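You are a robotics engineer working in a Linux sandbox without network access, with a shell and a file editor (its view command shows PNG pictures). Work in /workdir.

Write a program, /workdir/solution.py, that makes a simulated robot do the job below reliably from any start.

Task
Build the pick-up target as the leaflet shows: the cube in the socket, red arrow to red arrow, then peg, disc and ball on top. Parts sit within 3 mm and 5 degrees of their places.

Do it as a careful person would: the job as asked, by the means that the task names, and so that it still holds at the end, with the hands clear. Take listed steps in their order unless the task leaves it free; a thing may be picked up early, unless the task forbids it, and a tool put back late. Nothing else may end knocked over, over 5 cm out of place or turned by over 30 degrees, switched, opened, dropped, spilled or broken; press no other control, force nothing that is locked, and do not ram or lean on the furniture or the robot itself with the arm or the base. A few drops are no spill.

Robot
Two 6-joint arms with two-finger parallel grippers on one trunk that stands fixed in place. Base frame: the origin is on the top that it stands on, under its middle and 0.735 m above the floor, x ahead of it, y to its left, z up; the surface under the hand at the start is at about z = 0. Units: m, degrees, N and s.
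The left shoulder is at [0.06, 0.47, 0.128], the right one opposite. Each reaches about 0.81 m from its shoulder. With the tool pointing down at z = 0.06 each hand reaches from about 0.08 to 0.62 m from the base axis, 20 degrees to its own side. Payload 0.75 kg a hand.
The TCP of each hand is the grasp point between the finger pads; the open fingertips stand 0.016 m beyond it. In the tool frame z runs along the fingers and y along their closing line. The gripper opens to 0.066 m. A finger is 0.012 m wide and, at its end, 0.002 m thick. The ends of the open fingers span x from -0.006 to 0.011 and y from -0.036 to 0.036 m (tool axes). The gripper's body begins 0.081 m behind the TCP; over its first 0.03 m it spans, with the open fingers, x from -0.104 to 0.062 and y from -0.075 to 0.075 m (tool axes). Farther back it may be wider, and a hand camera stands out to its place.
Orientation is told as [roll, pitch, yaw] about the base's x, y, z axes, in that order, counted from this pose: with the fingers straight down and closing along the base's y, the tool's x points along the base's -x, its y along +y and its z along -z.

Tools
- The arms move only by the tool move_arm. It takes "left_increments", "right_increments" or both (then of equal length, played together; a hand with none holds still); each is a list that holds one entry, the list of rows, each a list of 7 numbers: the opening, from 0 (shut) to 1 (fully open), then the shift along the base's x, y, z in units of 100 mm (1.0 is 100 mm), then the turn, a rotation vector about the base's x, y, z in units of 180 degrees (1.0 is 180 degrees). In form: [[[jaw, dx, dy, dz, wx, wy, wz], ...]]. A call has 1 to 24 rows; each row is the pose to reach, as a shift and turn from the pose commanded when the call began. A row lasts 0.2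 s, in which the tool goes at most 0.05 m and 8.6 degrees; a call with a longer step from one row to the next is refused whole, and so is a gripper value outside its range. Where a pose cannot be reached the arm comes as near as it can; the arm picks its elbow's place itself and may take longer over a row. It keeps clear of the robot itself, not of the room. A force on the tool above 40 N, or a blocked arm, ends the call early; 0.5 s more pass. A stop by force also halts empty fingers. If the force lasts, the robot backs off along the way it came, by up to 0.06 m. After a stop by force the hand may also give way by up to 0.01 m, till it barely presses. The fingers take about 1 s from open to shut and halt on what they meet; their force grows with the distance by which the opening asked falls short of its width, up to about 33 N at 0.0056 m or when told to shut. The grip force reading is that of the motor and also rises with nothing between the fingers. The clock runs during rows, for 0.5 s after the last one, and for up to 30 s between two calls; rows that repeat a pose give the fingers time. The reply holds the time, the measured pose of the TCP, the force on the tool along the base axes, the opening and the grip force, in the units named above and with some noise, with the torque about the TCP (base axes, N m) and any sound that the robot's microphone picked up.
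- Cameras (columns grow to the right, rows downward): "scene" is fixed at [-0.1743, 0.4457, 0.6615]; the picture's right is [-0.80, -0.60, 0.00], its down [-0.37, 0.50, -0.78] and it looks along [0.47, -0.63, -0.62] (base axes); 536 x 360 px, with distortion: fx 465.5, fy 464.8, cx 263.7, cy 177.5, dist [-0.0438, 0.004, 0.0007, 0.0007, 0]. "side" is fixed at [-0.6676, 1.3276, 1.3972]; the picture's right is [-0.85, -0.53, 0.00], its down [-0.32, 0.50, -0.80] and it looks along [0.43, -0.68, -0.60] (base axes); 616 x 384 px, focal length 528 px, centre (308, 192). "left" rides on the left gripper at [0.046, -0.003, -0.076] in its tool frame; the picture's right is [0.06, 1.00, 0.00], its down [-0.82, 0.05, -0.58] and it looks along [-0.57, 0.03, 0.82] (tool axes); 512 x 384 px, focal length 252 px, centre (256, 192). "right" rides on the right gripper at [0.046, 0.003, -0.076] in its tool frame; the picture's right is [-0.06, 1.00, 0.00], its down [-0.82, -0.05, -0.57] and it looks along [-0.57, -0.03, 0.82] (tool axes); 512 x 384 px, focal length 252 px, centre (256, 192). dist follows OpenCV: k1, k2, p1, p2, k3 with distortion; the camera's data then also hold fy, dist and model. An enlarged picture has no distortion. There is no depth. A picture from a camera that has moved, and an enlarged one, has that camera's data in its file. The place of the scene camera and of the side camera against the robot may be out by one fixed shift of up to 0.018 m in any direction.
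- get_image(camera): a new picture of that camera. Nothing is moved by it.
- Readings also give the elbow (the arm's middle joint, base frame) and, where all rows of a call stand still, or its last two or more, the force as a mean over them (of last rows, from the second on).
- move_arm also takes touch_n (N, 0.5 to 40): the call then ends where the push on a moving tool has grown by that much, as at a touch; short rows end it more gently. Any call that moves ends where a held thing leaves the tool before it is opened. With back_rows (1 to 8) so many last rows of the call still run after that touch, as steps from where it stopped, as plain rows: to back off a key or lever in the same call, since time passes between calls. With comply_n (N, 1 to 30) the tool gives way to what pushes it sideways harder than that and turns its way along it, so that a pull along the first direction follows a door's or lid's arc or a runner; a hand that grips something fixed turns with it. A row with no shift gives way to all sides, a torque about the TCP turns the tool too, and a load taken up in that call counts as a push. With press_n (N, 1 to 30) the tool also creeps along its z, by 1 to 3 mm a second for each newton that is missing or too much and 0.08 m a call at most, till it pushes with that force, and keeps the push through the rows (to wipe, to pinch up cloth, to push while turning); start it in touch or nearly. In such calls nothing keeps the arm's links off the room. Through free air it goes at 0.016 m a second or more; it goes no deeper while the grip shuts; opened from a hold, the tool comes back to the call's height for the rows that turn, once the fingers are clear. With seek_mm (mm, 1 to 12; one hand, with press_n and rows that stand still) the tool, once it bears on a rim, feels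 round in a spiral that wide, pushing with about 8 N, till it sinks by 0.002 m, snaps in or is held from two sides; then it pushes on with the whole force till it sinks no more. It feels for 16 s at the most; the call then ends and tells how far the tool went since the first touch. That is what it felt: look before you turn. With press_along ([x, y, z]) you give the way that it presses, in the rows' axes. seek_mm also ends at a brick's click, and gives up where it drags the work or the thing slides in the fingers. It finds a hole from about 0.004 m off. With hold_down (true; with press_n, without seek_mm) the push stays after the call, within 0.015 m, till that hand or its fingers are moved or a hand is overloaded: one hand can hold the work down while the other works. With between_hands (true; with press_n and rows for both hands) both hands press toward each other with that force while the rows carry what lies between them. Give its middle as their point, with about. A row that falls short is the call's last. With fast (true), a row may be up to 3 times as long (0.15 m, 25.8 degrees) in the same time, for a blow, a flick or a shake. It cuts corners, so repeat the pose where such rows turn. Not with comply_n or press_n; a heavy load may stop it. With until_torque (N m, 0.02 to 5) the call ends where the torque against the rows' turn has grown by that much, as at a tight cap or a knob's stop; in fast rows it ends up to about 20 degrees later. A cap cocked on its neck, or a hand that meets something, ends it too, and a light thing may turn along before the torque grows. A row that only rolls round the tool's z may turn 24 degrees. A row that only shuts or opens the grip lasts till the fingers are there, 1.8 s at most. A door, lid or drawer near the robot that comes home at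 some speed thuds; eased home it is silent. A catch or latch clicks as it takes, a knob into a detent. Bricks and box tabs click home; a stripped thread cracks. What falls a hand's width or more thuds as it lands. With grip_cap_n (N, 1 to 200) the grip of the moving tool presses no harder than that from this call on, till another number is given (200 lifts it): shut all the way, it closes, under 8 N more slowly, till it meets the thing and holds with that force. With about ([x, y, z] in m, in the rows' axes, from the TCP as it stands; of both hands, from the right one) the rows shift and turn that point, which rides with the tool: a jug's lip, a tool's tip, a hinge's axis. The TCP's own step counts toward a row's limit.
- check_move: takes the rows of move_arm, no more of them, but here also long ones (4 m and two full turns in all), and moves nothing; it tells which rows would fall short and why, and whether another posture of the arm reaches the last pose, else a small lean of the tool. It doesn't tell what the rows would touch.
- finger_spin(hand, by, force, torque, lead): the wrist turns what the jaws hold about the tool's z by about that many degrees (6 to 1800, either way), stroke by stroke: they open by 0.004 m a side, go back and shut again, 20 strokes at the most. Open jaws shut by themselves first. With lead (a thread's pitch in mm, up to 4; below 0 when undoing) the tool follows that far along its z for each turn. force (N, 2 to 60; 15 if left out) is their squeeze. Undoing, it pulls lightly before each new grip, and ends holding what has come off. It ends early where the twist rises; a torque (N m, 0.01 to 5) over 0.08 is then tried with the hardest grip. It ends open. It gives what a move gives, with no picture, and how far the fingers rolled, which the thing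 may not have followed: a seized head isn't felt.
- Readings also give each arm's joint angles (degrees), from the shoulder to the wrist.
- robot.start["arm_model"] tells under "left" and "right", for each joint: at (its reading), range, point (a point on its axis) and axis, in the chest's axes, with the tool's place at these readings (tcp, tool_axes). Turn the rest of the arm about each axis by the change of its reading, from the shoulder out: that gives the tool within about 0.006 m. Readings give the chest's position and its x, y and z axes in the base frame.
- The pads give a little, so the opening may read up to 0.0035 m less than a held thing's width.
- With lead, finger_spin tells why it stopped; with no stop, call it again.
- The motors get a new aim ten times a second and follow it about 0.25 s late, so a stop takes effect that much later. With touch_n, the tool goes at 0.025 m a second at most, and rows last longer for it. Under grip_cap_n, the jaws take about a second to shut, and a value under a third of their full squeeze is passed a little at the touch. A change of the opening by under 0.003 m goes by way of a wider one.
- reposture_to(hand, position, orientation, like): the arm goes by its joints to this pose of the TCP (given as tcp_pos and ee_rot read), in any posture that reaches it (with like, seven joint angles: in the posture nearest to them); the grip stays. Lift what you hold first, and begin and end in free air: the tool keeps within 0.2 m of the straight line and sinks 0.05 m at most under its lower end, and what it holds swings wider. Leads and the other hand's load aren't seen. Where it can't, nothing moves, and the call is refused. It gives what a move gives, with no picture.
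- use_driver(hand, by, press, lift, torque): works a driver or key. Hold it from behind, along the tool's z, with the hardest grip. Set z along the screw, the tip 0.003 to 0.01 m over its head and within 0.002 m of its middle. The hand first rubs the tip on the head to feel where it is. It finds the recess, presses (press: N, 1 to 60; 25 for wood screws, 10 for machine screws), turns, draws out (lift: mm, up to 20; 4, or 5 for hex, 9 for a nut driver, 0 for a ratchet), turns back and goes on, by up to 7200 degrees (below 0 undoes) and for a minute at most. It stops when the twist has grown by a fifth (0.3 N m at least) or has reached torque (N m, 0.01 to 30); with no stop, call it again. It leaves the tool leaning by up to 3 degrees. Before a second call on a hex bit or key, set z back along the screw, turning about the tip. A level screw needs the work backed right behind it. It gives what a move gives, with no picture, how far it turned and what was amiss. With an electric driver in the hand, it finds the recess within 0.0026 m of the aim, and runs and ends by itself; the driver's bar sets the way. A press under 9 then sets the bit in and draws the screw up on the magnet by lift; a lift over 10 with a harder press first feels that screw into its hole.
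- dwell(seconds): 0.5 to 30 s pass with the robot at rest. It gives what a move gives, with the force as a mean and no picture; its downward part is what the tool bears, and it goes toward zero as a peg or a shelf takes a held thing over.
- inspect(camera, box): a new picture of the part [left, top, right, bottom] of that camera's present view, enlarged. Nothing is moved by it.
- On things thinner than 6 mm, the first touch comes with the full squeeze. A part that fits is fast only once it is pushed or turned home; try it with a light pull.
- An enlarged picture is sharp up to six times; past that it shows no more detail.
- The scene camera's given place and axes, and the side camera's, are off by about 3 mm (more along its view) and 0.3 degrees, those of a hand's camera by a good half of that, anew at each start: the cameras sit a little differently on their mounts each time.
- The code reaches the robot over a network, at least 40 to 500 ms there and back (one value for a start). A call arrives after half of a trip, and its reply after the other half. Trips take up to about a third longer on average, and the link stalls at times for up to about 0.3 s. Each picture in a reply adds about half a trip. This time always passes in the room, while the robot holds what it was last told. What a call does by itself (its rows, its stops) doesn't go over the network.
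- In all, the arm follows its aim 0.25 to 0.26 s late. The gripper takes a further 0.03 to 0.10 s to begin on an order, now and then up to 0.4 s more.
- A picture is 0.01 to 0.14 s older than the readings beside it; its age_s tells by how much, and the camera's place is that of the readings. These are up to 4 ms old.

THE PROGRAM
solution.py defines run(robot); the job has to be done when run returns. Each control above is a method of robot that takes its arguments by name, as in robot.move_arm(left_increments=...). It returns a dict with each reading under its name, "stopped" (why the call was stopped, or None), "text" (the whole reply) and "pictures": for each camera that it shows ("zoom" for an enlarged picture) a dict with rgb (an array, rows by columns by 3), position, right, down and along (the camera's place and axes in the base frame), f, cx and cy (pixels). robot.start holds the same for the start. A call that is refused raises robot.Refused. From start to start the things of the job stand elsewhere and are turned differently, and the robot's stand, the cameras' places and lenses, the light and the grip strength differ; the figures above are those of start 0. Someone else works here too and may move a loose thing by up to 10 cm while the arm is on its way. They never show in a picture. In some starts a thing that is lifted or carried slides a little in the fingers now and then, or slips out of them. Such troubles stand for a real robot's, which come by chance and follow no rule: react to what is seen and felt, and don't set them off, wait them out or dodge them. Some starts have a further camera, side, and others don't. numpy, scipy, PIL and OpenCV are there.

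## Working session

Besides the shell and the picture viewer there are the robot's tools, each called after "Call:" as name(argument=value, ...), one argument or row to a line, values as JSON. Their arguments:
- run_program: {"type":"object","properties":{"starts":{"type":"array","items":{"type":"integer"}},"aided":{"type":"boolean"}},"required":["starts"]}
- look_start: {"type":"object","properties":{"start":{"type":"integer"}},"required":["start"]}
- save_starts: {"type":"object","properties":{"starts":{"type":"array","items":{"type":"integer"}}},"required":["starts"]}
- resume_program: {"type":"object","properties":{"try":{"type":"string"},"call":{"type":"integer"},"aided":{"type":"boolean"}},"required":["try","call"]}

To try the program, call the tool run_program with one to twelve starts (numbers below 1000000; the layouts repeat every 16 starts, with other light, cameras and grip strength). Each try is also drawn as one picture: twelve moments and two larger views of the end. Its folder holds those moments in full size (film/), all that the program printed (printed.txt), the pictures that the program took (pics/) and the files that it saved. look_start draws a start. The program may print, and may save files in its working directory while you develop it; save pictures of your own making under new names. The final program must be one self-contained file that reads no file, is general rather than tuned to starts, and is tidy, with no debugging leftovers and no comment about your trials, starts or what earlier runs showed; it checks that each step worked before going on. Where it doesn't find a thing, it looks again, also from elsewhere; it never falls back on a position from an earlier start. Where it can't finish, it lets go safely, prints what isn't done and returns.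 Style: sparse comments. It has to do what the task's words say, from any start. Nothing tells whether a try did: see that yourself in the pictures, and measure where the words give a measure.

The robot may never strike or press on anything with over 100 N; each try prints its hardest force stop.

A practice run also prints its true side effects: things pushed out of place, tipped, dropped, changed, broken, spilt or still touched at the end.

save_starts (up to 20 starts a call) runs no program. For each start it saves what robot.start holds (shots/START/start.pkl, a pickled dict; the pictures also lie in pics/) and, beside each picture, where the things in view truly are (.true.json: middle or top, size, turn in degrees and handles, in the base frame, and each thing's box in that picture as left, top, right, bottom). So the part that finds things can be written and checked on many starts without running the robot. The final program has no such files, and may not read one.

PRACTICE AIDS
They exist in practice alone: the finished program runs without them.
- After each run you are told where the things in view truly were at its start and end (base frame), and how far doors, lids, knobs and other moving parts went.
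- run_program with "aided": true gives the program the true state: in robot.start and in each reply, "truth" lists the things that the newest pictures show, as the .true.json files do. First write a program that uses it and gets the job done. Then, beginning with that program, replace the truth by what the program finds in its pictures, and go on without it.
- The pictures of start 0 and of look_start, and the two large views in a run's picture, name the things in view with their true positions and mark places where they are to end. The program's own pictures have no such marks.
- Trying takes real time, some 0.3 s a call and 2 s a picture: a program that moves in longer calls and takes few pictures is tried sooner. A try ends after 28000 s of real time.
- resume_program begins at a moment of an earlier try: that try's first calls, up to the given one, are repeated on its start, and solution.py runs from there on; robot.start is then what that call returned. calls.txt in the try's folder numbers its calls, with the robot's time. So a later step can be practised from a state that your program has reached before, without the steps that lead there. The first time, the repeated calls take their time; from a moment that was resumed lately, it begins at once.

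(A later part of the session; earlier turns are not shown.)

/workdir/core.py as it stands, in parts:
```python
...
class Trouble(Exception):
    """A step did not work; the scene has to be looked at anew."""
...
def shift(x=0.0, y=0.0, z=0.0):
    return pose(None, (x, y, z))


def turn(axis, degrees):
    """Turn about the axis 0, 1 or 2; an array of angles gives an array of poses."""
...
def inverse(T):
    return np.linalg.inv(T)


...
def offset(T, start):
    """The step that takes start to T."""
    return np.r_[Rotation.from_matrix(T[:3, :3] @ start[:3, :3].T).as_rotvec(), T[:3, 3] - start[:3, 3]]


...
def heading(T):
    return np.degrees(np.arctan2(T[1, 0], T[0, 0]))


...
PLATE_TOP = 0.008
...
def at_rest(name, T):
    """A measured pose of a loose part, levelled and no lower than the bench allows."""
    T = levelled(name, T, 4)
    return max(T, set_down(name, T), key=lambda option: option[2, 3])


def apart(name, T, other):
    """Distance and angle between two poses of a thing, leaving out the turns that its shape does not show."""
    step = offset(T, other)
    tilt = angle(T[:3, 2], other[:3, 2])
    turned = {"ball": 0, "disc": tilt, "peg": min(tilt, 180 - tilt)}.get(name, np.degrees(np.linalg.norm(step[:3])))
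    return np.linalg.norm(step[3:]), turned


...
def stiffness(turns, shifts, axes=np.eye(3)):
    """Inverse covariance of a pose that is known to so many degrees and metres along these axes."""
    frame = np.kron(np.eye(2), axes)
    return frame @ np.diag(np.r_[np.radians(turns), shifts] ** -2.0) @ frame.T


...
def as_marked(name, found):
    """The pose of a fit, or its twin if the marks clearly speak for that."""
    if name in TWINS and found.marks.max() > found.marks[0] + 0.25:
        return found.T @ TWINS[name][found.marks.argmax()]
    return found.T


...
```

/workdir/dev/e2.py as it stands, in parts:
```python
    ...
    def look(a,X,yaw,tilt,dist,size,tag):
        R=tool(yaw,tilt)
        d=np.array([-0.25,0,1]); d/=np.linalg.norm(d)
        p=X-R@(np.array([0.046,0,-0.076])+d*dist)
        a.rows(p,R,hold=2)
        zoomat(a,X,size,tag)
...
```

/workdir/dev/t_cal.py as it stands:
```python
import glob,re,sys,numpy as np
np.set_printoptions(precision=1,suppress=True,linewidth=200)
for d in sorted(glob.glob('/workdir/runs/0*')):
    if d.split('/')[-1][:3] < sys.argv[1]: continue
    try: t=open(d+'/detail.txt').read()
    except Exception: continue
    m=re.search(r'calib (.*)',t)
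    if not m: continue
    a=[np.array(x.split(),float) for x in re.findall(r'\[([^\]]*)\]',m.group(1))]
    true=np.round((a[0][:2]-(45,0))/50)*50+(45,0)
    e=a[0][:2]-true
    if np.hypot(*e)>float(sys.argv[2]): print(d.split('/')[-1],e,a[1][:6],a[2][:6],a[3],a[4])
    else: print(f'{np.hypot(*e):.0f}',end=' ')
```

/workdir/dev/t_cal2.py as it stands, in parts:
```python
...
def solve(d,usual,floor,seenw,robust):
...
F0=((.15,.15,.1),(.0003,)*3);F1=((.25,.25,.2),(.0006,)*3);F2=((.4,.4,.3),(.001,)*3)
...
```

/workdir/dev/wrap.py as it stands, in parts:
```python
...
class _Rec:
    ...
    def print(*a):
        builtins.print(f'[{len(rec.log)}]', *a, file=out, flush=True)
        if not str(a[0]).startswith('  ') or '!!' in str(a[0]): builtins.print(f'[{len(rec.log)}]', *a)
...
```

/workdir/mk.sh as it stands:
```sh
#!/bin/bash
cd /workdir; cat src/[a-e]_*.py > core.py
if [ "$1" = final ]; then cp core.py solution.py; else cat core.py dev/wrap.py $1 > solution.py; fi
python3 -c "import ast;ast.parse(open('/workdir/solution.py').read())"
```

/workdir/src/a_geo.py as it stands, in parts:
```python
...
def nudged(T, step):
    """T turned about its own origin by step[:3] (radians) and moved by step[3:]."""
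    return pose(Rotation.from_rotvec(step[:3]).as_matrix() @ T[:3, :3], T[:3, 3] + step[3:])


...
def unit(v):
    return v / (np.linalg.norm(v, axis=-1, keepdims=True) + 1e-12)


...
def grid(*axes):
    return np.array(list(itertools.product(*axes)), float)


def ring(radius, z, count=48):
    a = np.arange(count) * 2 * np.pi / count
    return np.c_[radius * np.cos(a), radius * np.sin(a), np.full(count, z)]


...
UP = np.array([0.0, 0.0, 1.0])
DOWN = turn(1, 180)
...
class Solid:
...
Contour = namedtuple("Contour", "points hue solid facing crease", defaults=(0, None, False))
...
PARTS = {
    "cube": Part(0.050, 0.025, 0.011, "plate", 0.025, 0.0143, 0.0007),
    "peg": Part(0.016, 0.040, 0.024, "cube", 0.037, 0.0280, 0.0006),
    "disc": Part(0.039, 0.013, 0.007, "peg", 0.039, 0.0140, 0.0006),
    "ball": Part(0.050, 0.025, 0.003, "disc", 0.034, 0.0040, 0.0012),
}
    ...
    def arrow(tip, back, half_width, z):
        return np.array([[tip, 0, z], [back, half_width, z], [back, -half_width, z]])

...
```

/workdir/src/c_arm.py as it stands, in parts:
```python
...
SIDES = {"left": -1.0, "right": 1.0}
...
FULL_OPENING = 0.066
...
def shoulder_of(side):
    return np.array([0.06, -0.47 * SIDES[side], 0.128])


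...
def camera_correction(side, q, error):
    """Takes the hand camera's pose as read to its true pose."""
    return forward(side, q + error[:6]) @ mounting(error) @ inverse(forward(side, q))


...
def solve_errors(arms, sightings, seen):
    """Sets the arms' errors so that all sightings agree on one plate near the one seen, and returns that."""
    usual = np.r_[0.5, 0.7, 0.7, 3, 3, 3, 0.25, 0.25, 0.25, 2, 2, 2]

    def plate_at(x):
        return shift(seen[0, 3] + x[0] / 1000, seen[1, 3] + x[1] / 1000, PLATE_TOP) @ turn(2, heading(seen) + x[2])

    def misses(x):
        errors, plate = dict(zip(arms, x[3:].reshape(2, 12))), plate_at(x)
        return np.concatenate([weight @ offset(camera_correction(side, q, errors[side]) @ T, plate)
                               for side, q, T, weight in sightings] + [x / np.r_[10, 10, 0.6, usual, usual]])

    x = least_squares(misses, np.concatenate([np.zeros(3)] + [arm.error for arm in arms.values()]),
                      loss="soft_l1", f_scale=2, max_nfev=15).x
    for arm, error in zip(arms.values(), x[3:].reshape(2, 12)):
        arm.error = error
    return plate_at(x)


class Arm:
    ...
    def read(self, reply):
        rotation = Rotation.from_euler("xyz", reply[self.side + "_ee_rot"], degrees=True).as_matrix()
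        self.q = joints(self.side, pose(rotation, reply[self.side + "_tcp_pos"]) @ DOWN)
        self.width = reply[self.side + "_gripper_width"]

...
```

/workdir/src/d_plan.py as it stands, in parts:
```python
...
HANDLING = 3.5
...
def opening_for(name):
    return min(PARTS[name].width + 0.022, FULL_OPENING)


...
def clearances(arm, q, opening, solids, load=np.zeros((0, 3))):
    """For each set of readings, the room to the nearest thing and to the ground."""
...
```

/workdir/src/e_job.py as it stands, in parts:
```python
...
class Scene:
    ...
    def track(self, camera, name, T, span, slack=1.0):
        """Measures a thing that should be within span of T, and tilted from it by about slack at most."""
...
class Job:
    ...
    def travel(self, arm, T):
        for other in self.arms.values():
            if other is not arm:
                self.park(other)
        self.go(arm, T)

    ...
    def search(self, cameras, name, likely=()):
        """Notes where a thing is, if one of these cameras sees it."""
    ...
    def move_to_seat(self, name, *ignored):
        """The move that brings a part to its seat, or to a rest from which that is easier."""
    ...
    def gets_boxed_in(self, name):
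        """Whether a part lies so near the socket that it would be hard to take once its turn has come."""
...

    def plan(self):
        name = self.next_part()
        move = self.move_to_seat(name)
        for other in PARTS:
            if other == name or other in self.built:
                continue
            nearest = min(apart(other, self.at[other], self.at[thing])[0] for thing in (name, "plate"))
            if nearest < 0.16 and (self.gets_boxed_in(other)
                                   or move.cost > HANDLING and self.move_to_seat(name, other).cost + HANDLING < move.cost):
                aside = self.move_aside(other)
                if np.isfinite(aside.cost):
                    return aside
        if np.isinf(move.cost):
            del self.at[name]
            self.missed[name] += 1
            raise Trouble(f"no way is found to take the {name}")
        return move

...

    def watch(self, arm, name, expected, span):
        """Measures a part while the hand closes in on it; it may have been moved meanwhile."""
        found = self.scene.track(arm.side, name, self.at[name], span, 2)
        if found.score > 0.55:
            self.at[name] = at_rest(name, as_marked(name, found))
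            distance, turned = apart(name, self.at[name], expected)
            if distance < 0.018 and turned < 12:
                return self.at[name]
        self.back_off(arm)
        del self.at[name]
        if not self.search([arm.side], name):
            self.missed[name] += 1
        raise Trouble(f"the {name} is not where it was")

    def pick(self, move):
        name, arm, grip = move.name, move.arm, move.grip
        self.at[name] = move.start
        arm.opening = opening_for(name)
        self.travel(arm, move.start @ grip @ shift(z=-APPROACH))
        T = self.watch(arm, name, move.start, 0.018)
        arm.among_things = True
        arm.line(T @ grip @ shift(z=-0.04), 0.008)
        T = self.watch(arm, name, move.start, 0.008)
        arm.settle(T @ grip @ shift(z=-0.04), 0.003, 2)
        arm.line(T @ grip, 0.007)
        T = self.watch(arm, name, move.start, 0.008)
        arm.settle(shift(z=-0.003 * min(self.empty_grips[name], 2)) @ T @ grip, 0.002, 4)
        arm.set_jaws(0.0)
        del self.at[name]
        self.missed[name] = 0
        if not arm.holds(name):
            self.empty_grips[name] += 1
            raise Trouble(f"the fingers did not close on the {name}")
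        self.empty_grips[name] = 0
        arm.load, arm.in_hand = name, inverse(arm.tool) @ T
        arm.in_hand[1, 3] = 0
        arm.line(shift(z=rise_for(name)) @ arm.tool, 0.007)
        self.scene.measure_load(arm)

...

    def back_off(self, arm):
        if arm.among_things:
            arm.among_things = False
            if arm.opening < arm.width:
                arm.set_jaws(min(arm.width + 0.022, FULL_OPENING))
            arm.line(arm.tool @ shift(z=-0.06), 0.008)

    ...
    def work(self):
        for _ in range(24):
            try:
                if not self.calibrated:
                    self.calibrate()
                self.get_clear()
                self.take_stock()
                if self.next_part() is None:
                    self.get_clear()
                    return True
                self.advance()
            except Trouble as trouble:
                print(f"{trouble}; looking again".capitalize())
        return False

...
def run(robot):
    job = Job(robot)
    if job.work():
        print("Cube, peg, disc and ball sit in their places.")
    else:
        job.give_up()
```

```bash
cd /workdir && python3 - <<'E'
p='src/c_arm.py'; s=open(p).read()
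old=s[s.index("    usual = np.r_[0.5"):s.index("    for arm, error in zip(arms.values(), x[3:]")]
new='''    usual = np.r_[0.7, 0.6, 0.6, 3, 3, 3, 0.25, 0.25, 0.25, 2, 2, 2]

    def plate_at(x):
        return shift(seen[0, 3] + x[0] / 1000, seen[1, 3] + x[1] / 1000, PLATE_TOP) @ turn(2, heading(seen) + x[2])

    def misses(x):
        errors, plate = dict(zip(arms, x[3:].reshape(2, 12))), plate_at(x)
        miss = np.concatenate([weight @ offset(camera_correction(side, q, errors[side]) @ T, plate)
                               for side, q, T, weight in sightings])
        return np.r_[miss / (1 + (miss / 4) ** 2) ** 0.25, x / np.r_[10, 10, 0.6, usual, usual]]

    x = least_squares(misses, np.zeros(27), max_nfev=40).x
'''
s=s.replace(old,new); open(p,'w').write(s)
p='src/e_job.py'; s=open(p).read()
old=s[s.index("    def watch("):s.index("    def pick(")]
new='''    def watch(self, arm, name, span):
        """Measures a part while the hand closes in on it; it may have been moved meanwhile."""
        expected = self.at[name]
        found = self.scene.track(arm.side, name, expected, span, 2)
        if found.score > 0.55:
            self.at[name] = at_rest(name, as_marked(name, found))
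            distance, turned = apart(name, self.at[name], expected)
            if distance < span + 0.003 and turned < 12:
                return self.at[name]
        self.back_off(arm)
        del self.at[name]
        self.missed[name] += 1
        self.search([arm.side], name)
        raise Trouble(f"the {name} is not where it was")

'''
s=s.replace(old,new)
s=s.replace("""        T = self.watch(arm, name, move.start, 0.018)
""","""        # Far from the plate the cameras agree less well, so each miss widens the first look.
        T = self.watch(arm, name, 0.018 + 0.006 * min(self.missed[name], 3))
""")
s=s.replace("self.watch(arm, name, move.start, 0.008)","self.watch(arm, name, 0.008)")
s=s.replace("""                print(f"{trouble}; looking again".capitalize())
""","""                print(str(trouble).capitalize())
                if max(self.missed.values(), default=0) >= 9:
                    break
""")
open(p,'w').write(s)
E
cat > dev/noside.py <<'E'


# ---- development: a start without the side camera
_Job = Job
class Job(_Job):
    def __init__(s, robot):
        robot.start = dict(robot.start, pictures={k: v for k, v in robot.start['pictures'].items() if k != 'side'})
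        _Job.__init__(s, robot)
E
python3 - <<'E'
import sys; sys.path+=['/workdir','/workdir/dev']
import subprocess; subprocess.run('/workdir/mk.sh dev/noside.py',shell=True)
from t_cal2 import *
import types,time
pe=[];tt=[]
for d in D:
    S=[(s,q,T,np.linalg.cholesky(inverse(inverse(I+stiffness((5,)*3,(0.02,)*3))+inverse(stiffness(*F0)))).T) for s,q,T,I in d['S']]
    arms={s:types.SimpleNamespace() for s in SIDES}; t=time.time()
    P=solve_errors(arms,S,d['seen']); tt.append(time.time()-t); pe.append(np.hypot(*(P[:2,3]-d['true']))*1e3)
print(np.mean(pe),np.max(pe),np.mean(tt),np.max(tt))
E
```

```text
3.568616297893096 10.930282133496439 0.4868834741187818 0.6853647232055664
```

Call:
run_program(
  starts=[76,77,78,79,80,81,82,83,84,85,86,87],
  aided=true,
)

```text
start 76: the program ran to its end; ended at 213 s after 186 calls; force stops 0; side effects: none; picture: runs/022_start76/film.png
truly, at the start (base frame, m): drilled cube middle [0.29, 0.007, 0.025], turned -170.0 degrees; round peg middle [0.305, -0.262, 0.048], turned 90.0 degrees; cup disc middle [0.256, 0.253, 0.013], turned -92.0 degrees; hard ball middle [0.236, -0.083, 0.033], turned 41.0 degrees; leaflet middle [0.464, -0.092, 0.133], turned -96.0 degrees; camera middle [0.585, 0.4, 0.044], turned -65.0 degrees
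truly, at the end (base frame, m): drilled cube middle [0.295, -0.1, 0.033], turned -90.0 degrees; round peg middle [0.295, -0.099, 0.07], turned 105.0 degrees; cup disc middle [0.295, -0.1, 0.109], turned 15.0 degrees; hard ball middle [0.295, -0.1, 0.143], turned 118.0 degrees; clipboard middle [0.415, -0.62, 0.009], turned -93.0 degrees; camera middle [0.585, 0.4, 0.044], turned -65.0 degrees; tennis ball middle [0.615, -0.5, 0.033], turned -90.0 degrees; leaflet middle [0.464, -0.092, 0.133], turned -96.0 degrees
[54] plan cube right cost 0.4 tilt 8 
[86] plan peg right cost 0.0 tilt 8 
[118] plan disc left cost 1.5 tilt 22 
[155] plan ball right cost 0.9 tilt 22 
[186] Cube, peg, disc and ball sit in their places.
[186] cpu 17 sim 213.2

start 77: the program ran to its end; ended at 238 s after 178 calls; force stops 0; side effects: none; picture: runs/022_start77/film.png
truly, at the start (base frame, m): drilled cube middle [0.251, 0.241, 0.025], turned -94.0 degrees; round peg middle [0.255, -0.062, 0.048], turned 90.0 degrees; cup disc middle [0.221, 0.308, 0.013], turned -93.0 degrees; hard ball middle [0.235, 0.16, 0.033], turned -4.0 degrees; clipboard middle [0.365, -0.42, 0.009], turned -93.0 degrees; tennis ball middle [0.565, -0.3, 0.033], turned -90.0 degrees; leaflet middle [0.433, 0.127, 0.133], turned -94.0 degrees
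truly, at the end (base frame, m): drilled cube middle [0.245, 0.1, 0.033], turned -90.0 degrees; round peg middle [0.246, 0.099, 0.07], turned 101.0 degrees; cup disc middle [0.245, 0.099, 0.109], turned -109.0 degrees; hard ball middle [0.245, 0.099, 0.143], turned 25.0 degrees; clipboard middle [0.365, -0.42, 0.009], turned -93.0 degrees; camera middle [0.535, 0.6, 0.044], turned -65.0 degrees; tennis ball middle [0.565, -0.3, 0.033], turned -90.0 degrees; leaflet middle [0.433, 0.127, 0.133], turned -94.0 degrees
[50] plan cube left cost 0.1 tilt 8 
[79] plan peg left cost 0.2 tilt 8 
[113] plan disc left cost 0.0 tilt 8 
[150] plan ball left cost 1.1 tilt 22 
[178] Cube, peg, disc and ball sit in their places.
[178] cpu 16 sim 238.1

start 78: the program ran to its end; ended at 206 s after 175 calls; force stops 0; side effects: none; picture: runs/022_start78/film.png
truly, at the start (base frame, m): drilled cube middle [0.345, -0.045, 0.025], turned -25.0 degrees; round peg middle [0.255, -0.112, 0.048], turned 90.0 degrees; cup disc middle [0.306, 0.2, 0.013], turned 46.0 degrees; hard ball middle [0.387, -0.192, 0.025], turned -60.0 degrees; leaflet middle [0.502, 0.065, 0.133], turned -90.0 degrees; tennis ball middle [0.565, -0.35, 0.033], turned -90.0 degrees; clipboard middle [0.365, -0.47, 0.009], turned -93.0 degrees
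truly, at the end (base frame, m): drilled cube middle [0.245, 0.05, 0.033], turned -90.0 degrees; round peg middle [0.245, 0.05, 0.07], turned 99.0 degrees; cup disc middle [0.245, 0.05, 0.109], turned 24.0 degrees; hard ball middle [0.245, 0.05, 0.143], turned -60.0 degrees; clipboard middle [0.365, -0.47, 0.009], turned -93.0 degrees; camera middle [0.535, 0.55, 0.044], turned -65.0 degrees; tennis ball middle [0.565, -0.35, 0.033], turned -90.0 degrees; leaflet middle [0.502, 0.065, 0.133], turned -90.0 degrees
[51] plan cube right cost 0.2 tilt 8 
[86] plan peg right cost 0.1 tilt 8 
[116] plan disc left cost 0.0 tilt 8 
[147] plan ball right cost 0.5 tilt 0 
[175] Cube, peg, disc and ball sit in their places.
[175] cpu 15 sim 205.8

start 79: the program ran to its end; ended at 207 s after 174 calls; force stops 0; side effects: none; picture: runs/022_start79/film.png
truly, at the start (base frame, m): drilled cube middle [0.264, 0.214, 0.025], turned -39.0 degrees; round peg middle [0.305, -0.062, 0.048], turned 90.0 degrees; cup disc middle [0.074, 0.199, 0.013], turned 53.0 degrees; hard ball middle [0.344, -0.189, 0.025], turned 55.0 degrees; leaflet middle [0.471, 0.123, 0.133], turned -85.0 degrees
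truly, at the end (base frame, m): drilled cube middle [0.295, 0.1, 0.033], turned -90.0 degrees; round peg middle [0.295, 0.1, 0.07], turned 106.0 degrees; cup disc middle [0.296, 0.1, 0.109], turned 84.0 degrees; hard ball middle [0.296, 0.1, 0.143], turned 87.0 degrees; clipboard middle [0.415, -0.42, 0.009], turned -93.0 degrees; camera middle [0.585, 0.6, 0.044], turned -65.0 degrees; tennis ball middle [0.615, -0.3, 0.033], turned -90.0 degrees; leaflet middle [0.471, 0.123, 0.133], turned -85.0 degrees
[51] plan cube left cost 0.1 tilt 8 
[82] plan peg left cost 0.2 tilt 15 
[116] plan disc left cost 0.0 tilt 8 
[146] plan ball right cost 1.1 tilt 0 
[174] Cube, peg, disc and ball sit in their places.
[174] cpu 14 sim 206.8

start 80: the program ran to its end; ended at 232 s after 188 calls; force stops 0; side effects: none; picture: runs/022_start80/film.png
truly, at the start (base frame, m): drilled cube middle [0.341, -0.151, 0.025], turned 102.0 degrees; round peg middle [0.255, -0.212, 0.048], turned 90.0 degrees; cup disc middle [0.126, 0.077, 0.013], turned 90.0 degrees; hard ball middle [0.258, -0.153, 0.025], turned -176.0 degrees; leaflet middle [0.496, -0.056, 0.133], turned -93.0 degrees; tennis ball middle [0.565, -0.45, 0.033], turned -90.0 degrees; clipboard middle [0.365, -0.57, 0.009], turned -93.0 degrees
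truly, at the end (base frame, m): drilled cube middle [0.246, -0.049, 0.033], turned -90.0 degrees; round peg middle [0.245, -0.049, 0.07], turned 96.0 degrees; cup disc middle [0.246, -0.05, 0.109], turned 78.0 degrees; hard ball middle [0.246, -0.05, 0.143], turned -161.0 degrees; clipboard middle [0.365, -0.57, 0.009], turned -93.0 degrees; camera middle [0.535, 0.45, 0.044], turned -65.0 degrees; tennis ball middle [0.565, -0.45, 0.033], turned -90.0 degrees; leaflet middle [0.496, -0.056, 0.133], turned -93.0 degrees
[51] plan cube right cost 0.4 tilt 8 
[82] plan peg right cost 0.0 tilt 8 
[113] plan disc right cost 0.0 tilt 8 
[160] plan ball right cost 0.3 tilt 8 
[188] Cube, peg, disc and ball sit in their places.
[188] cpu 15 sim 231.3

start 81: the program ran to its end; ended at 261 s after 215 calls; force stops 0; side effects: none; picture: runs/022_start81/film.png
truly, at the start (base frame, m): drilled cube middle [0.16, 0.293, 0.025], turned -87.0 degrees; round peg middle [0.205, -0.162, 0.048], turned 90.0 degrees; cup disc middle [0.165, 0.143, 0.013], turned 131.0 degrees; hard ball middle [0.226, -0.066, 0.033], turned 145.0 degrees; leaflet middle [0.437, -0.081, 0.133], turned -94.0 degrees; camera middle [0.485, 0.5, 0.044], turned -65.0 degrees
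truly, at the end (base frame, m): drilled cube middle [0.195, 0.0, 0.033], turned -90.0 degrees; round peg middle [0.195, 0.0, 0.07], turned 105.0 degrees; cup disc middle [0.195, 0.0, 0.109], turned 126.0 degrees; hard ball middle [0.195, 0.0, 0.143], turned 146.0 degrees; camera middle [0.485, 0.5, 0.044], turned -65.0 degrees; clipboard middle [0.315, -0.52, 0.009], turned -93.0 degrees; tennis ball middle [0.515, -0.4, 0.033], turned -90.0 degrees; leaflet middle [0.437, -0.081, 0.133], turned -94.0 degrees
[74] plan cube left cost 0.1 tilt 8 
[105] plan peg right cost 0.0 tilt 8 
[137] plan disc left cost 0.0 tilt 8 
[186] plan ball right cost 0.6 tilt 22 
[215] Cube, peg, disc and ball sit in their places.
[215] cpu 27 sim 260.9

start 82: the program ran to its end; ended at 321 s after 237 calls; force stops 0; side effects: none; picture: runs/022_start82/film.png
truly, at the start (base frame, m): drilled cube middle [0.314, 0.329, 0.025], turned 127.0 degrees; round peg middle [0.255, -0.212, 0.048], turned 90.0 degrees; cup disc middle [0.135, 0.183, 0.013], turned -22.0 degrees; hard ball middle [0.333, -0.235, 0.025], turned -139.0 degrees; leaflet middle [0.466, 0.058, 0.133], turned -89.0 degrees; camera middle [0.535, 0.45, 0.044], turned -65.0 degrees; tennis ball middle [0.565, -0.45, 0.033], turned -90.0 degrees
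truly, at the end (base frame, m): drilled cube middle [0.245, -0.05, 0.033], turned -90.0 degrees; round peg middle [0.245, -0.051, 0.07], turned 105.0 degrees; cup disc middle [0.245, -0.051, 0.109], turned -30.0 degrees; hard ball middle [0.245, -0.051, 0.143], turned -124.0 degrees; clipboard middle [0.365, -0.57, 0.009], turned -93.0 degrees; camera middle [0.535, 0.45, 0.044], turned -65.0 degrees; tennis ball middle [0.565, -0.45, 0.033], turned -90.0 degrees; leaflet middle [0.466, 0.058, 0.133], turned -89.0 degrees
[56] plan cube left cost 0.6 tilt 8 
[61] The cube is not where it was
[100] plan cube left cost 0.5 tilt 8 
[132] plan peg right cost 0.1 tilt 8 
[165] plan disc left cost 0.1 tilt 8 
[207] plan ball right cost 0.3 tilt 0 
[237] Cube, peg, disc and ball sit in their places.
[237] cpu 48 sim 321.0

start 83: the program ran to its end; ended at 248 s after 179 calls; force stops 0; side effects: none; picture: runs/022_start83/film.png
truly, at the start (base frame, m): drilled cube middle [0.18, -0.083, 0.025], turned -178.0 degrees; round peg middle [0.355, -0.212, 0.048], turned 90.0 degrees; cup disc middle [0.516, 0.295, 0.013], turned 172.0 degrees; hard ball middle [0.326, 0.005, 0.033], turned -158.0 degrees; leaflet middle [0.574, -0.143, 0.133], turned -79.0 degrees
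truly, at the end (base frame, m): drilled cube middle [0.345, -0.05, 0.033], turned -90.0 degrees; round peg middle [0.345, -0.05, 0.07], turned 98.0 degrees; cup disc middle [0.345, -0.05, 0.109], turned 135.0 degrees; hard ball middle [0.345, -0.05, 0.143], turned -143.0 degrees; clipboard middle [0.465, -0.57, 0.009], turned -93.0 degrees; camera middle [0.635, 0.45, 0.044], turned -65.0 degrees; tennis ball middle [0.665, -0.45, 0.033], turned -90.0 degrees; leaflet middle [0.574, -0.143, 0.133], turned -79.0 degrees
[51] plan cube right cost 0.2 tilt 8 
[80] plan peg right cost 0.0 tilt 8 
[109] plan disc left cost 0.6 tilt 22 
[150] plan ball left cost 1.0 tilt 22 
[179] Cube, peg, disc and ball sit in their places.
[179] cpu 16 sim 247.4

start 84: the program ran to its end; ended at 298 s after 224 calls; force stops 0; side effects: none; picture: runs/022_start84/film.png
truly, at the start (base frame, m): drilled cube middle [0.135, -0.026, 0.025], turned -139.0 degrees; round peg middle [0.255, -0.212, 0.048], turned 90.0 degrees; cup disc middle [0.273, -0.139, 0.013], turned -78.0 degrees; hard ball middle [0.327, -0.009, 0.025], turned -14.0 degrees; leaflet middle [0.5, -0.064, 0.133], turned -94.0 degrees; clipboard middle [0.365, -0.57, 0.009], turned -93.0 degrees; tennis ball middle [0.565, -0.45, 0.033], turned -90.0 degrees
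truly, at the end (base frame, m): drilled cube middle [0.245, -0.05, 0.033], turned -90.0 degrees; round peg middle [0.246, -0.05, 0.07], turned 99.0 degrees; cup disc middle [0.245, -0.05, 0.109], turned -88.0 degrees; hard ball middle [0.245, -0.05, 0.143], turned 1.0 degrees; clipboard middle [0.365, -0.57, 0.009], turned -93.0 degrees; camera middle [0.535, 0.45, 0.044], turned -65.0 degrees; tennis ball middle [0.565, -0.45, 0.033], turned -90.0 degrees; leaflet middle [0.5, -0.064, 0.133], turned -94.0 degrees
[54] plan cube left cost 0.1 tilt 8 
[63]    !! stopped in row 8 (left hand): the held thing left the tool; the commanded pose is now the measured one []
[63] The cube slipped out of the fingers
[74] plan cube left cost 0.1 tilt 8 
[112] plan peg right cost 0.0 tilt 8 
[145] plan disc right cost 0.5 tilt 15 
[179] lower disc [2.83 2.09 1.11] [-3.5 -8.2  5.1]
[197] plan ball right cost 0.4 tilt 0 
[224] Cube, peg, disc and ball sit in their places.
[224] cpu 18 sim 297.1

start 85: the program ran to its end; ended at 284 s after 281 calls; force stops 0; side effects: none; picture: runs/022_start85/film.png
truly, at the start (base frame, m): drilled cube middle [0.284, 0.254, 0.025], turned 102.0 degrees; round peg middle [0.255, -0.212, 0.048], turned 90.0 degrees; cup disc middle [0.129, -0.065, 0.013], turned 157.0 degrees; hard ball middle [0.187, -0.337, 0.025], turned -62.0 degrees; leaflet middle [0.429, -0.131, 0.133], turned -80.0 degrees; tennis ball middle [0.565, -0.45, 0.033], turned -90.0 degrees; clipboard middle [0.365, -0.57, 0.009], turned -93.0 degrees
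truly, at the end (base frame, m): drilled cube middle [0.245, -0.05, 0.033], turned -90.0 degrees; round peg middle [0.245, -0.05, 0.07], turned 100.0 degrees; cup disc middle [0.245, -0.049, 0.109], turned 137.0 degrees; hard ball middle [0.245, -0.049, 0.143], turned -32.0 degrees; clipboard middle [0.365, -0.57, 0.009], turned -93.0 degrees; camera middle [0.535, 0.45, 0.044], turned -65.0 degrees; tennis ball middle [0.565, -0.45, 0.033], turned -90.0 degrees; leaflet middle [0.429, -0.131, 0.133], turned -80.0 degrees
[85] plan cube left cost 0.5 tilt 8 
[131] plan peg right cost 0.0 tilt 8 
[154] lower peg [1.1  2.25 0.91] [-2.2 -4.8 10.8]
[201] plan disc right cost 0.0 tilt 8 
[252] plan ball right cost 0.2 tilt 0 
[281] Cube, peg, disc and ball sit in their places.
[281] cpu 18 sim 283.5

start 86: the program ran to its end; ended at 234 s after 187 calls; force stops 0; side effects: none; picture: runs/022_start86/film.png
truly, at the start (base frame, m): drilled cube middle [0.274, 0.252, 0.025], turned 66.0 degrees; round peg middle [0.205, -0.262, 0.048], turned 90.0 degrees; cup disc middle [0.272, -0.206, 0.013], turned -20.0 degrees; hard ball middle [0.173, -0.188, 0.025], turned 11.0 degrees; camera middle [0.485, 0.4, 0.044], turned -65.0 degrees; leaflet middle [0.441, -0.18, 0.133], turned -92.0 degrees; tennis ball middle [0.515, -0.5, 0.033], turned -90.0 degrees; clipboard middle [0.315, -0.62, 0.009], turned -93.0 degrees
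truly, at the end (base frame, m): drilled cube middle [0.195, -0.1, 0.033], turned -90.0 degrees; round peg middle [0.195, -0.1, 0.07], turned 104.0 degrees; cup disc middle [0.195, -0.099, 0.109], turned -9.0 degrees; hard ball middle [0.195, -0.099, 0.143], turned -33.0 degrees; camera middle [0.485, 0.4, 0.044], turned -65.0 degrees; tennis ball middle [0.515, -0.5, 0.033], turned -90.0 degrees; clipboard middle [0.315, -0.62, 0.009], turned -93.0 degrees; leaflet middle [0.441, -0.18, 0.133], turned -92.0 degrees
[54] plan cube left cost 0.6 tilt 8 
[79] lower cube [ 0.59 -0.78  0.23] [-2.2 11.   6.2]
[97] plan peg right cost 0.0 tilt 8 
[129] plan disc right cost 0.0 tilt 8 
[160] plan ball right cost 0.5 tilt 8 
[187] Cube, peg, disc and ball sit in their places.
[187] cpu 16 sim 233.3

start 87: the program ran to its end; ended at 238 s after 175 calls; force stops 0; side effects: none; picture: runs/022_start87/film.png
truly, at the start (base frame, m): drilled cube middle [0.078, 0.188, 0.025], turned 66.0 degrees; round peg middle [0.205, -0.112, 0.048], turned 90.0 degrees; cup disc middle [0.201, 0.285, 0.013], turned -112.0 degrees; hard ball middle [0.119, -0.091, 0.025], turned 137.0 degrees; leaflet middle [0.417, 0.148, 0.133], turned -85.0 degrees; camera middle [0.485, 0.55, 0.044], turned -65.0 degrees
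truly, at the end (base frame, m): drilled cube middle [0.195, 0.05, 0.033], turned -90.0 degrees; round peg middle [0.195, 0.05, 0.07], turned 101.0 degrees; cup disc middle [0.194, 0.051, 0.109], turned -130.0 degrees; hard ball middle [0.194, 0.051, 0.143], turned 138.0 degrees; clipboard middle [0.315, -0.47, 0.009], turned -93.0 degrees; camera middle [0.485, 0.55, 0.044], turned -65.0 degrees; tennis ball middle [0.515, -0.35, 0.033], turned -90.0 degrees; leaflet middle [0.417, 0.148, 0.133], turned -85.0 degrees
[50] plan cube left cost 0.5 tilt 8 
[81] plan peg right cost 0.0 tilt 8 
[111] plan disc left cost 0.0 tilt 8 
[144] plan ball left cost 0.3 tilt 8 
[175] Cube, peg, disc and ball sit in their places.
[175] cpu 15 sim 237.9
```

```bash
cd /workdir && awk -F'[][]' '$2>=56 && $2<=104' runs/022_start82/detail.txt | cut -c1-150 | head -40; python3 dev/t_cal.py 022 8
```

```text
[56]   track scene disc 0.94 seen 1.00 marks 0.89/-0.84 [129.26 184.26  14.06] tilt 0.7 hd -5.0 | true [135. 183.  13.] tilt 0 yaw -22.0
[56] plan cube left cost 0.6 tilt 8 
[59]   track left cube 0.00 seen 1.00 marks -0.94/0.00 [325.23 322.8   25.  ] tilt 0.0 hd -143.1 | true [274. 417.  25.] tilt 0 yaw 128.0
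[61]   spot left cube (False,) 0.98 seen 0.78 marks - [274.25 418.99  26.52] tilt 0.2 hd -141.5 | true [274. 417.  25.] tilt 0 yaw 128.0
[61] The cube is not where it was
[64]   track scene ball 0.93 seen 1.00 marks - [ 333.46 -239.15   22.53] tilt 0.1 hd -4.2 | true [ 333. -235.   25.] tilt 0 yaw -139.0
[65]   track scene peg 0.74 seen 1.00 marks - [ 252.89 -213.82   46.72] tilt 0.2 hd -3.4 | true [ 255. -212.   48.] tilt 0 yaw 90.0
[66]   track scene cube 0.12 seen 0.44 marks -0.89/0.00 [267.79 418.73  26.74] tilt 0.9 hd -141.9 | true [274. 417.  25.] tilt 0 yaw 128.0
[72]   spot scene cube (False,) 0.30 seen 0.68 marks - [618.53 419.68  24.98] tilt 90.3 hd 6.2 | true [274. 417.  25.] tilt 0 yaw 128.0
[78]   spot scene cube (True,) 0.32 seen 0.63 marks - [545.72 436.88  61.24] tilt 35.3 hd 23.6 | true [274. 417.  25.] tilt 0 yaw 128.0
[83]   spot left cube (False,) 0.04 seen 0.63 marks - [224.26 -40.67  30.66] tilt 89.1 hd 64.5 | true [274. 417.  25.] tilt 0 yaw 128.0
[87]   spot left cube (True,) 0.09 seen 1.00 marks - [152.97 184.4   57.95] tilt 72.8 hd 10.8 | true [274. 417.  25.] tilt 0 yaw 128.0
[91]   spot right cube (False,) 0.09 seen 0.79 marks - [223.45 -49.05  27.97] tilt 0.8 hd 61.7 | true [274. 417.  25.] tilt 0 yaw 128.0
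[93]   spot right cube (True,) 0.09 seen 0.88 marks - [219.02 -53.21  35.63] tilt 95.6 hd 91.3 | true [274. 417.  25.] tilt 0 yaw 128.0
[99]   spot left cube (False,) 0.93 seen 1.00 marks - [274.03 418.79  26.37] tilt 0.2 hd -141.4 | true [274. 417.  25.] tilt 0 yaw 128.0
[100]   track scene disc 0.94 seen 1.00 marks 0.89/-0.84 [128.74 184.65  14.62] tilt 0.7 hd -7.9 | true [135. 183.  13.] tilt 0 yaw -22.0
[100] plan cube left cost 0.5 tilt 8 
[103]   track left cube 0.93 seen 1.00 marks 0.91/0.07 [275.88 418.87  27.18] tilt 0.6 hd -141.5 | true [274. 417.  25.] tilt 0 yaw 128.0Traceback (most recent call last):
  File "/workdir/dev/t_cal.py", line 12, in <module>
    if np.hypot(*e)>float(sys.argv[2]): print(d.split('/')[-1],e,a[1][:6],a[2][:6],a[3],a[4])
                                                                                        ~^^^
IndexError: list index out of range
```

```bash
cd /workdir && ./mk.sh final && awk 'length>120{print FILENAME":"FNR": "$0}' src/*.py; python3 - <<'E'
import ast,re,collections
src=open('/workdir/solution.py').read(); t=ast.parse(src)
names=[]
for n in ast.walk(t):
    if isinstance(n,(ast.FunctionDef,ast.ClassDef)): names.append(n.name)
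    if isinstance(n,ast.Import): names+=[a.asname or a.name for a in n.names]
    if isinstance(n,ast.ImportFrom): names+=[a.name for a in n.names]
    if isinstance(n,ast.Attribute) and isinstance(n.ctx,ast.Store): names.append(n.attr)
for n in t.body:
    if isinstance(n,ast.Assign): names+=[x.id for x in ast.walk(n.targets[0]) if isinstance(x,ast.Name)]
print('used once:',[n for n in set(names) if len(re.findall(r'\b'+n+r'\b',src))<2])
for f in ast.walk(t):
    if isinstance(f,ast.FunctionDef):
        st={x.id for x in ast.walk(f) if isinstance(x,ast.Name) and isinstance(x.ctx,ast.Store)}|{a.arg for a in f.args.args}
        ld={x.id for x in ast.walk(f) if isinstance(x,ast.Name) and isinstance(x.ctx,ast.Load)}
        if st-ld-{'_'}: print(f.name,st-ld-{'_'})
print(len(src.splitlines()))
E
grep -n "#" solution.py | grep -v -- "-----" | cut -c1-150; grep -n -E "print|open\(|truth" solution.py
```

```text
src/a_geo.py:155:          Contour(ring(0.00843, 0.025), "dark", 0, UP), Contour(arrow(-0.02335, -0.01075, 0.00907, 0.0253), "red", 0, UP),
src/b_vis.py:87:         line = points[:, None] + unit(rays)[:, None] * np.minimum(steps, np.linalg.norm(rays, axis=1)[:, None])[..., None]
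src/b_vis.py:211:             T = nudged(T, -np.linalg.solve(information + prior, jacobian.T @ (weight * miss) + prior @ offset(T, start)))
src/b_vis.py:314:         turns = [turn(2, yaw) @ turn(1, a) @ turn(0, b) for yaw, a, b in grid(range(0, 90, 15), *[(-30, -15, 0, 15, 30)] * 2)]
src/c_arm.py:74:     spread = inverse(found.information + stiffness((5,) * 3, (0.02,) * 3)) + inverse(stiffness((0.15, 0.15, 0.1), (0.0003,) * 3))
src/d_plan.py:72:             room, ground = (c.reshape(len(k), -1).min(1) for c in clearances(arm, q.reshape(-1, 6), opening_for(name), solids))
src/e_job.py:146:         cost = (np.maximum(0.1 - room, 0) / 0.03) ** 2 + 5 * np.linalg.norm(spots - near, axis=1) + 3 * np.abs(spots[:, 1])
src/e_job.py:234:                 lookout = shift(*shoulder_of(side)[:2], z) @ turn(2, SIDES[side] * bearing) @ shift(out) @ turn(1, 12) @ DOWN
src/e_job.py:311:             self.scene.fixed_cameras[camera] = (shift(*(plate - found.T)[:3, 3]) if found.score > 0.5 else correction) @ T
src/e_job.py:361:                                    or move.cost > HANDLING and self.move_to_seat(name, other).cost + HANDLING < move.cost):
used once: ['run']
back_off {'self'}
1515
121:# A contour is the outline of a convex set of points, stronger in its hue inside than outside.
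122:# A mark lies on the face that looks along facing; a crease counts only inside the first contour.
125:# grip: height of the TCP over the part's middle; seat: height of that middle over the thing below;
126:# entry: how far the part goes into or onto it; play: the sideways error that its lead-in takes up.
184:# The turns after which only its marks tell that a thing is turned; the first of them is none.
568:# Friction leaves each joint this many degrees behind its command.
662:        self.error = np.zeros(12)  # of the joint readings (degrees) and the camera's mount (degrees, mm)
779:            # The first small move after a long one takes up the joints' slack, so one is always made.
815:# What it costs to set a part down and take it again, against an awkward or cramped grip.
819:# The robot's own camera mast and arm bases.
834:        cost += np.maximum(-tilts, 0) / 5  # the fingers would hide what lies below
1091:        # Little of the peg or the disc shows below the next part, so the cube has to tell where they stand.
1367:        # Far from the plate the cameras agree less well, so each miss widens the first look.
1419:            # After three misses the aim is spread round the measured place.
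1493:                print(str(trouble).capitalize())
1507:        print("Not done:", ", ".join(f"the {name} is not in its place" for name in PARTS if name not in self.built))
1513:        print("Cube, peg, disc and ball sit in their places.")
```

```bash
cd /workdir && python3 - <<'E'
def rep(p,a,b):
    s=open(p).read(); assert s.count(a)==1,(p,a); open(p,'w').write(s.replace(a,b))
rep('src/a_geo.py','''         Contour(ring(0.00843, 0.025), "dark", 0, UP), Contour(arrow(''','''         Contour(ring(0.00843, 0.025), "dark", 0, UP),
         Contour(arrow(''')
rep('src/b_vis.py','''        line = points[:, None] + unit(rays)[:, None] * np.minimum(steps, np.linalg.norm(rays, axis=1)[:, None])[..., None]
''','''        lengths = np.minimum(steps, np.linalg.norm(rays, axis=1)[:, None])
        line = points[:, None] + unit(rays)[:, None] * lengths[..., None]
''')
rep('src/b_vis.py','''            T = nudged(T, -np.linalg.solve(information + prior, jacobian.T @ (weight * miss) + prior @ offset(T, start)))
''','''            gradient = jacobian.T @ (weight * miss) + prior @ offset(T, start)
            T = nudged(T, -np.linalg.solve(information + prior, gradient))
''')
rep('src/b_vis.py','''        turns = [turn(2, yaw) @ turn(1, a) @ turn(0, b) for yaw, a, b in grid(range(0, 90, 15), *[(-30, -15, 0, 15, 30)] * 2)]
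''','''        tilts = range(-30, 31, 15)
        turns = [turn(2, yaw) @ turn(1, a) @ turn(0, b) for yaw, a, b in grid(range(0, 90, 15), tilts, tilts)]
''')
rep('src/c_arm.py','''    spread = inverse(found.information + stiffness((5,) * 3, (0.02,) * 3)) + inverse(stiffness((0.15, 0.15, 0.1), (0.0003,) * 3))
''','''    spread = inverse(found.information + stiffness((5,) * 3, (0.02,) * 3))
    spread += inverse(stiffness((0.15, 0.15, 0.1), (0.0003,) * 3))
''')
rep('src/d_plan.py','''            room, ground = (c.reshape(len(k), -1).min(1) for c in clearances(arm, q.reshape(-1, 6), opening_for(name), solids))
''','''            rooms = clearances(arm, q.reshape(-1, 6), opening_for(name), solids)
            room, ground = (each.reshape(len(k), -1).min(1) for each in rooms)
''')
rep('src/e_job.py','''        cost = (np.maximum(0.1 - room, 0) / 0.03) ** 2 + 5 * np.linalg.norm(spots - near, axis=1) + 3 * np.abs(spots[:, 1])
''','''        cost = 5 * np.linalg.norm(spots - near, axis=1) + 3 * np.abs(spots[:, 1])
        cost += (np.maximum(0.1 - room, 0) / 0.03) ** 2
''')
rep('src/e_job.py','''                lookout = shift(*shoulder_of(side)[:2], z) @ turn(2, SIDES[side] * bearing) @ shift(out) @ turn(1, 12) @ DOWN
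                arm.opening = FULL_OPENING
                with suppress(Trouble):
                    self.travel(arm, lookout)
''','''                lookout = shift(*shoulder_of(side)[:2], z) @ turn(2, SIDES[side] * bearing) @ shift(out)
                arm.opening = FULL_OPENING
                with suppress(Trouble):
                    self.travel(arm, lookout @ turn(1, 12) @ DOWN)
''')
rep('src/e_job.py','''            self.scene.fixed_cameras[camera] = (shift(*(plate - found.T)[:3, 3]) if found.score > 0.5 else correction) @ T
''','''            mend = shift(*(plate - found.T)[:3, 3]) if found.score > 0.5 else correction
            self.scene.fixed_cameras[camera] = mend @ T
''')
rep('src/e_job.py','''            if other == name or other in self.built:
                continue
            nearest = min(apart(other, self.at[other], self.at[thing])[0] for thing in (name, "plate"))
            if nearest < 0.16 and (self.gets_boxed_in(other)
                                   or move.cost > HANDLING and self.move_to_seat(name, other).cost + HANDLING < move.cost):
''','''            if other != name and other not in self.built and self.is_in_the_way(other, move):
''')
rep('src/e_job.py','''    def plan(self):
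''','''    def is_in_the_way(self, name, move):
        if min(apart(name, self.at[name], self.at[thing])[0] for thing in (move.name, "plate")) >= 0.16:
            return False
        if self.gets_boxed_in(name):
            return True
        return move.cost > HANDLING and self.move_to_seat(move.name, name).cost + HANDLING < move.cost

    def plan(self):
''')
rep('src/e_job.py','''    def back_off(self, arm):
''','''    @staticmethod
    def back_off(arm):
''')
rep('src/e_job.py','''        print("Not done:", ", ".join(f"the {name} is not in its place" for name in PARTS if name not in self.built))
''','''        undone = [f"the {name} is not in its place" for name in PARTS if name not in self.built]
        print("Not done:", ", ".join(undone) or "the last check with the hands clear")
''')
E
./mk.sh final; awk 'length>120' solution.py | wc -l; sed -n '/def is_in_the_way/,/return move$/p' solution.py; tail -5 solution.py; OMP_NUM_THREADS=1 timeout 300 python3 dev/t_plan.py 1 3 12 | cut -c1-220
```

```text
0
    def is_in_the_way(self, name, move):
        if min(apart(name, self.at[name], self.at[thing])[0] for thing in (move.name, "plate")) >= 0.16:
            return False
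        if self.gets_boxed_in(name):
            return True
        return move.cost > HANDLING and self.move_to_seat(move.name, name).cost + HANDLING < move.cost

    def plan(self):
        name = self.next_part()
        move = self.move_to_seat(name)
        for other in PARTS:
            if other != name and other not in self.built and self.is_in_the_way(other, move):
                aside = self.move_aside(other)
                if np.isfinite(aside.cost):
                    return aside
        if np.isinf(move.cost):
            del self.at[name]
            self.missed[name] += 1
            raise Trouble(f"no way is found to take the {name}")
        return move
    job = Job(robot)
    if job.work():
        print("Cube, peg, disc and ball sit in their places.")
    else:
        job.give_up()
1 plate [20.  0.] 0 True cube[-4. 29.  2.] peg[  1. -17.   4.] disc[-3. 14.  0.] ball[ 3. -7.  2.]
     cube-l 0.1 t8/8 e89 r16,18,20 | peg-r 0.0 t8/8 e82 r15,11,21 | disc-l 0.3 t0/0 e73 r16,12,20 | ball-r 0.4 t22/8 e75 r18,23,20 3s
3 plate [34. -4.] 0 True cube[-16.  -4.   2.] peg[  1. -17.   4.] disc[18. 34.  0.] ball[-1.  5.  2.]
     cube-r 0.2 t8/8 e80 r18,16,17 | peg-r 0.0 t8/8 e77 r10,12,16 | disc-l 1.0 t15/15 e54 r9,26,20 | ball-l 1.2 t30/22 e61 r17,19,20 2s
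12 plate [ 29. -10.] 0 True cube[-0. 11.  2.] peg[  1. -16.   4.] disc[-4. 35.  0.] ball[-6.  2.  2.]
     cube-r 0.4 t8/8 e91 r23,17,36 | peg-r 0.0 t8/8 e98 r9,12,16 | disc-l 2.2 t22/22 e51 r32,24,22 | ball-r 0.9 t30/0 e85 r33,34,16 2s
```

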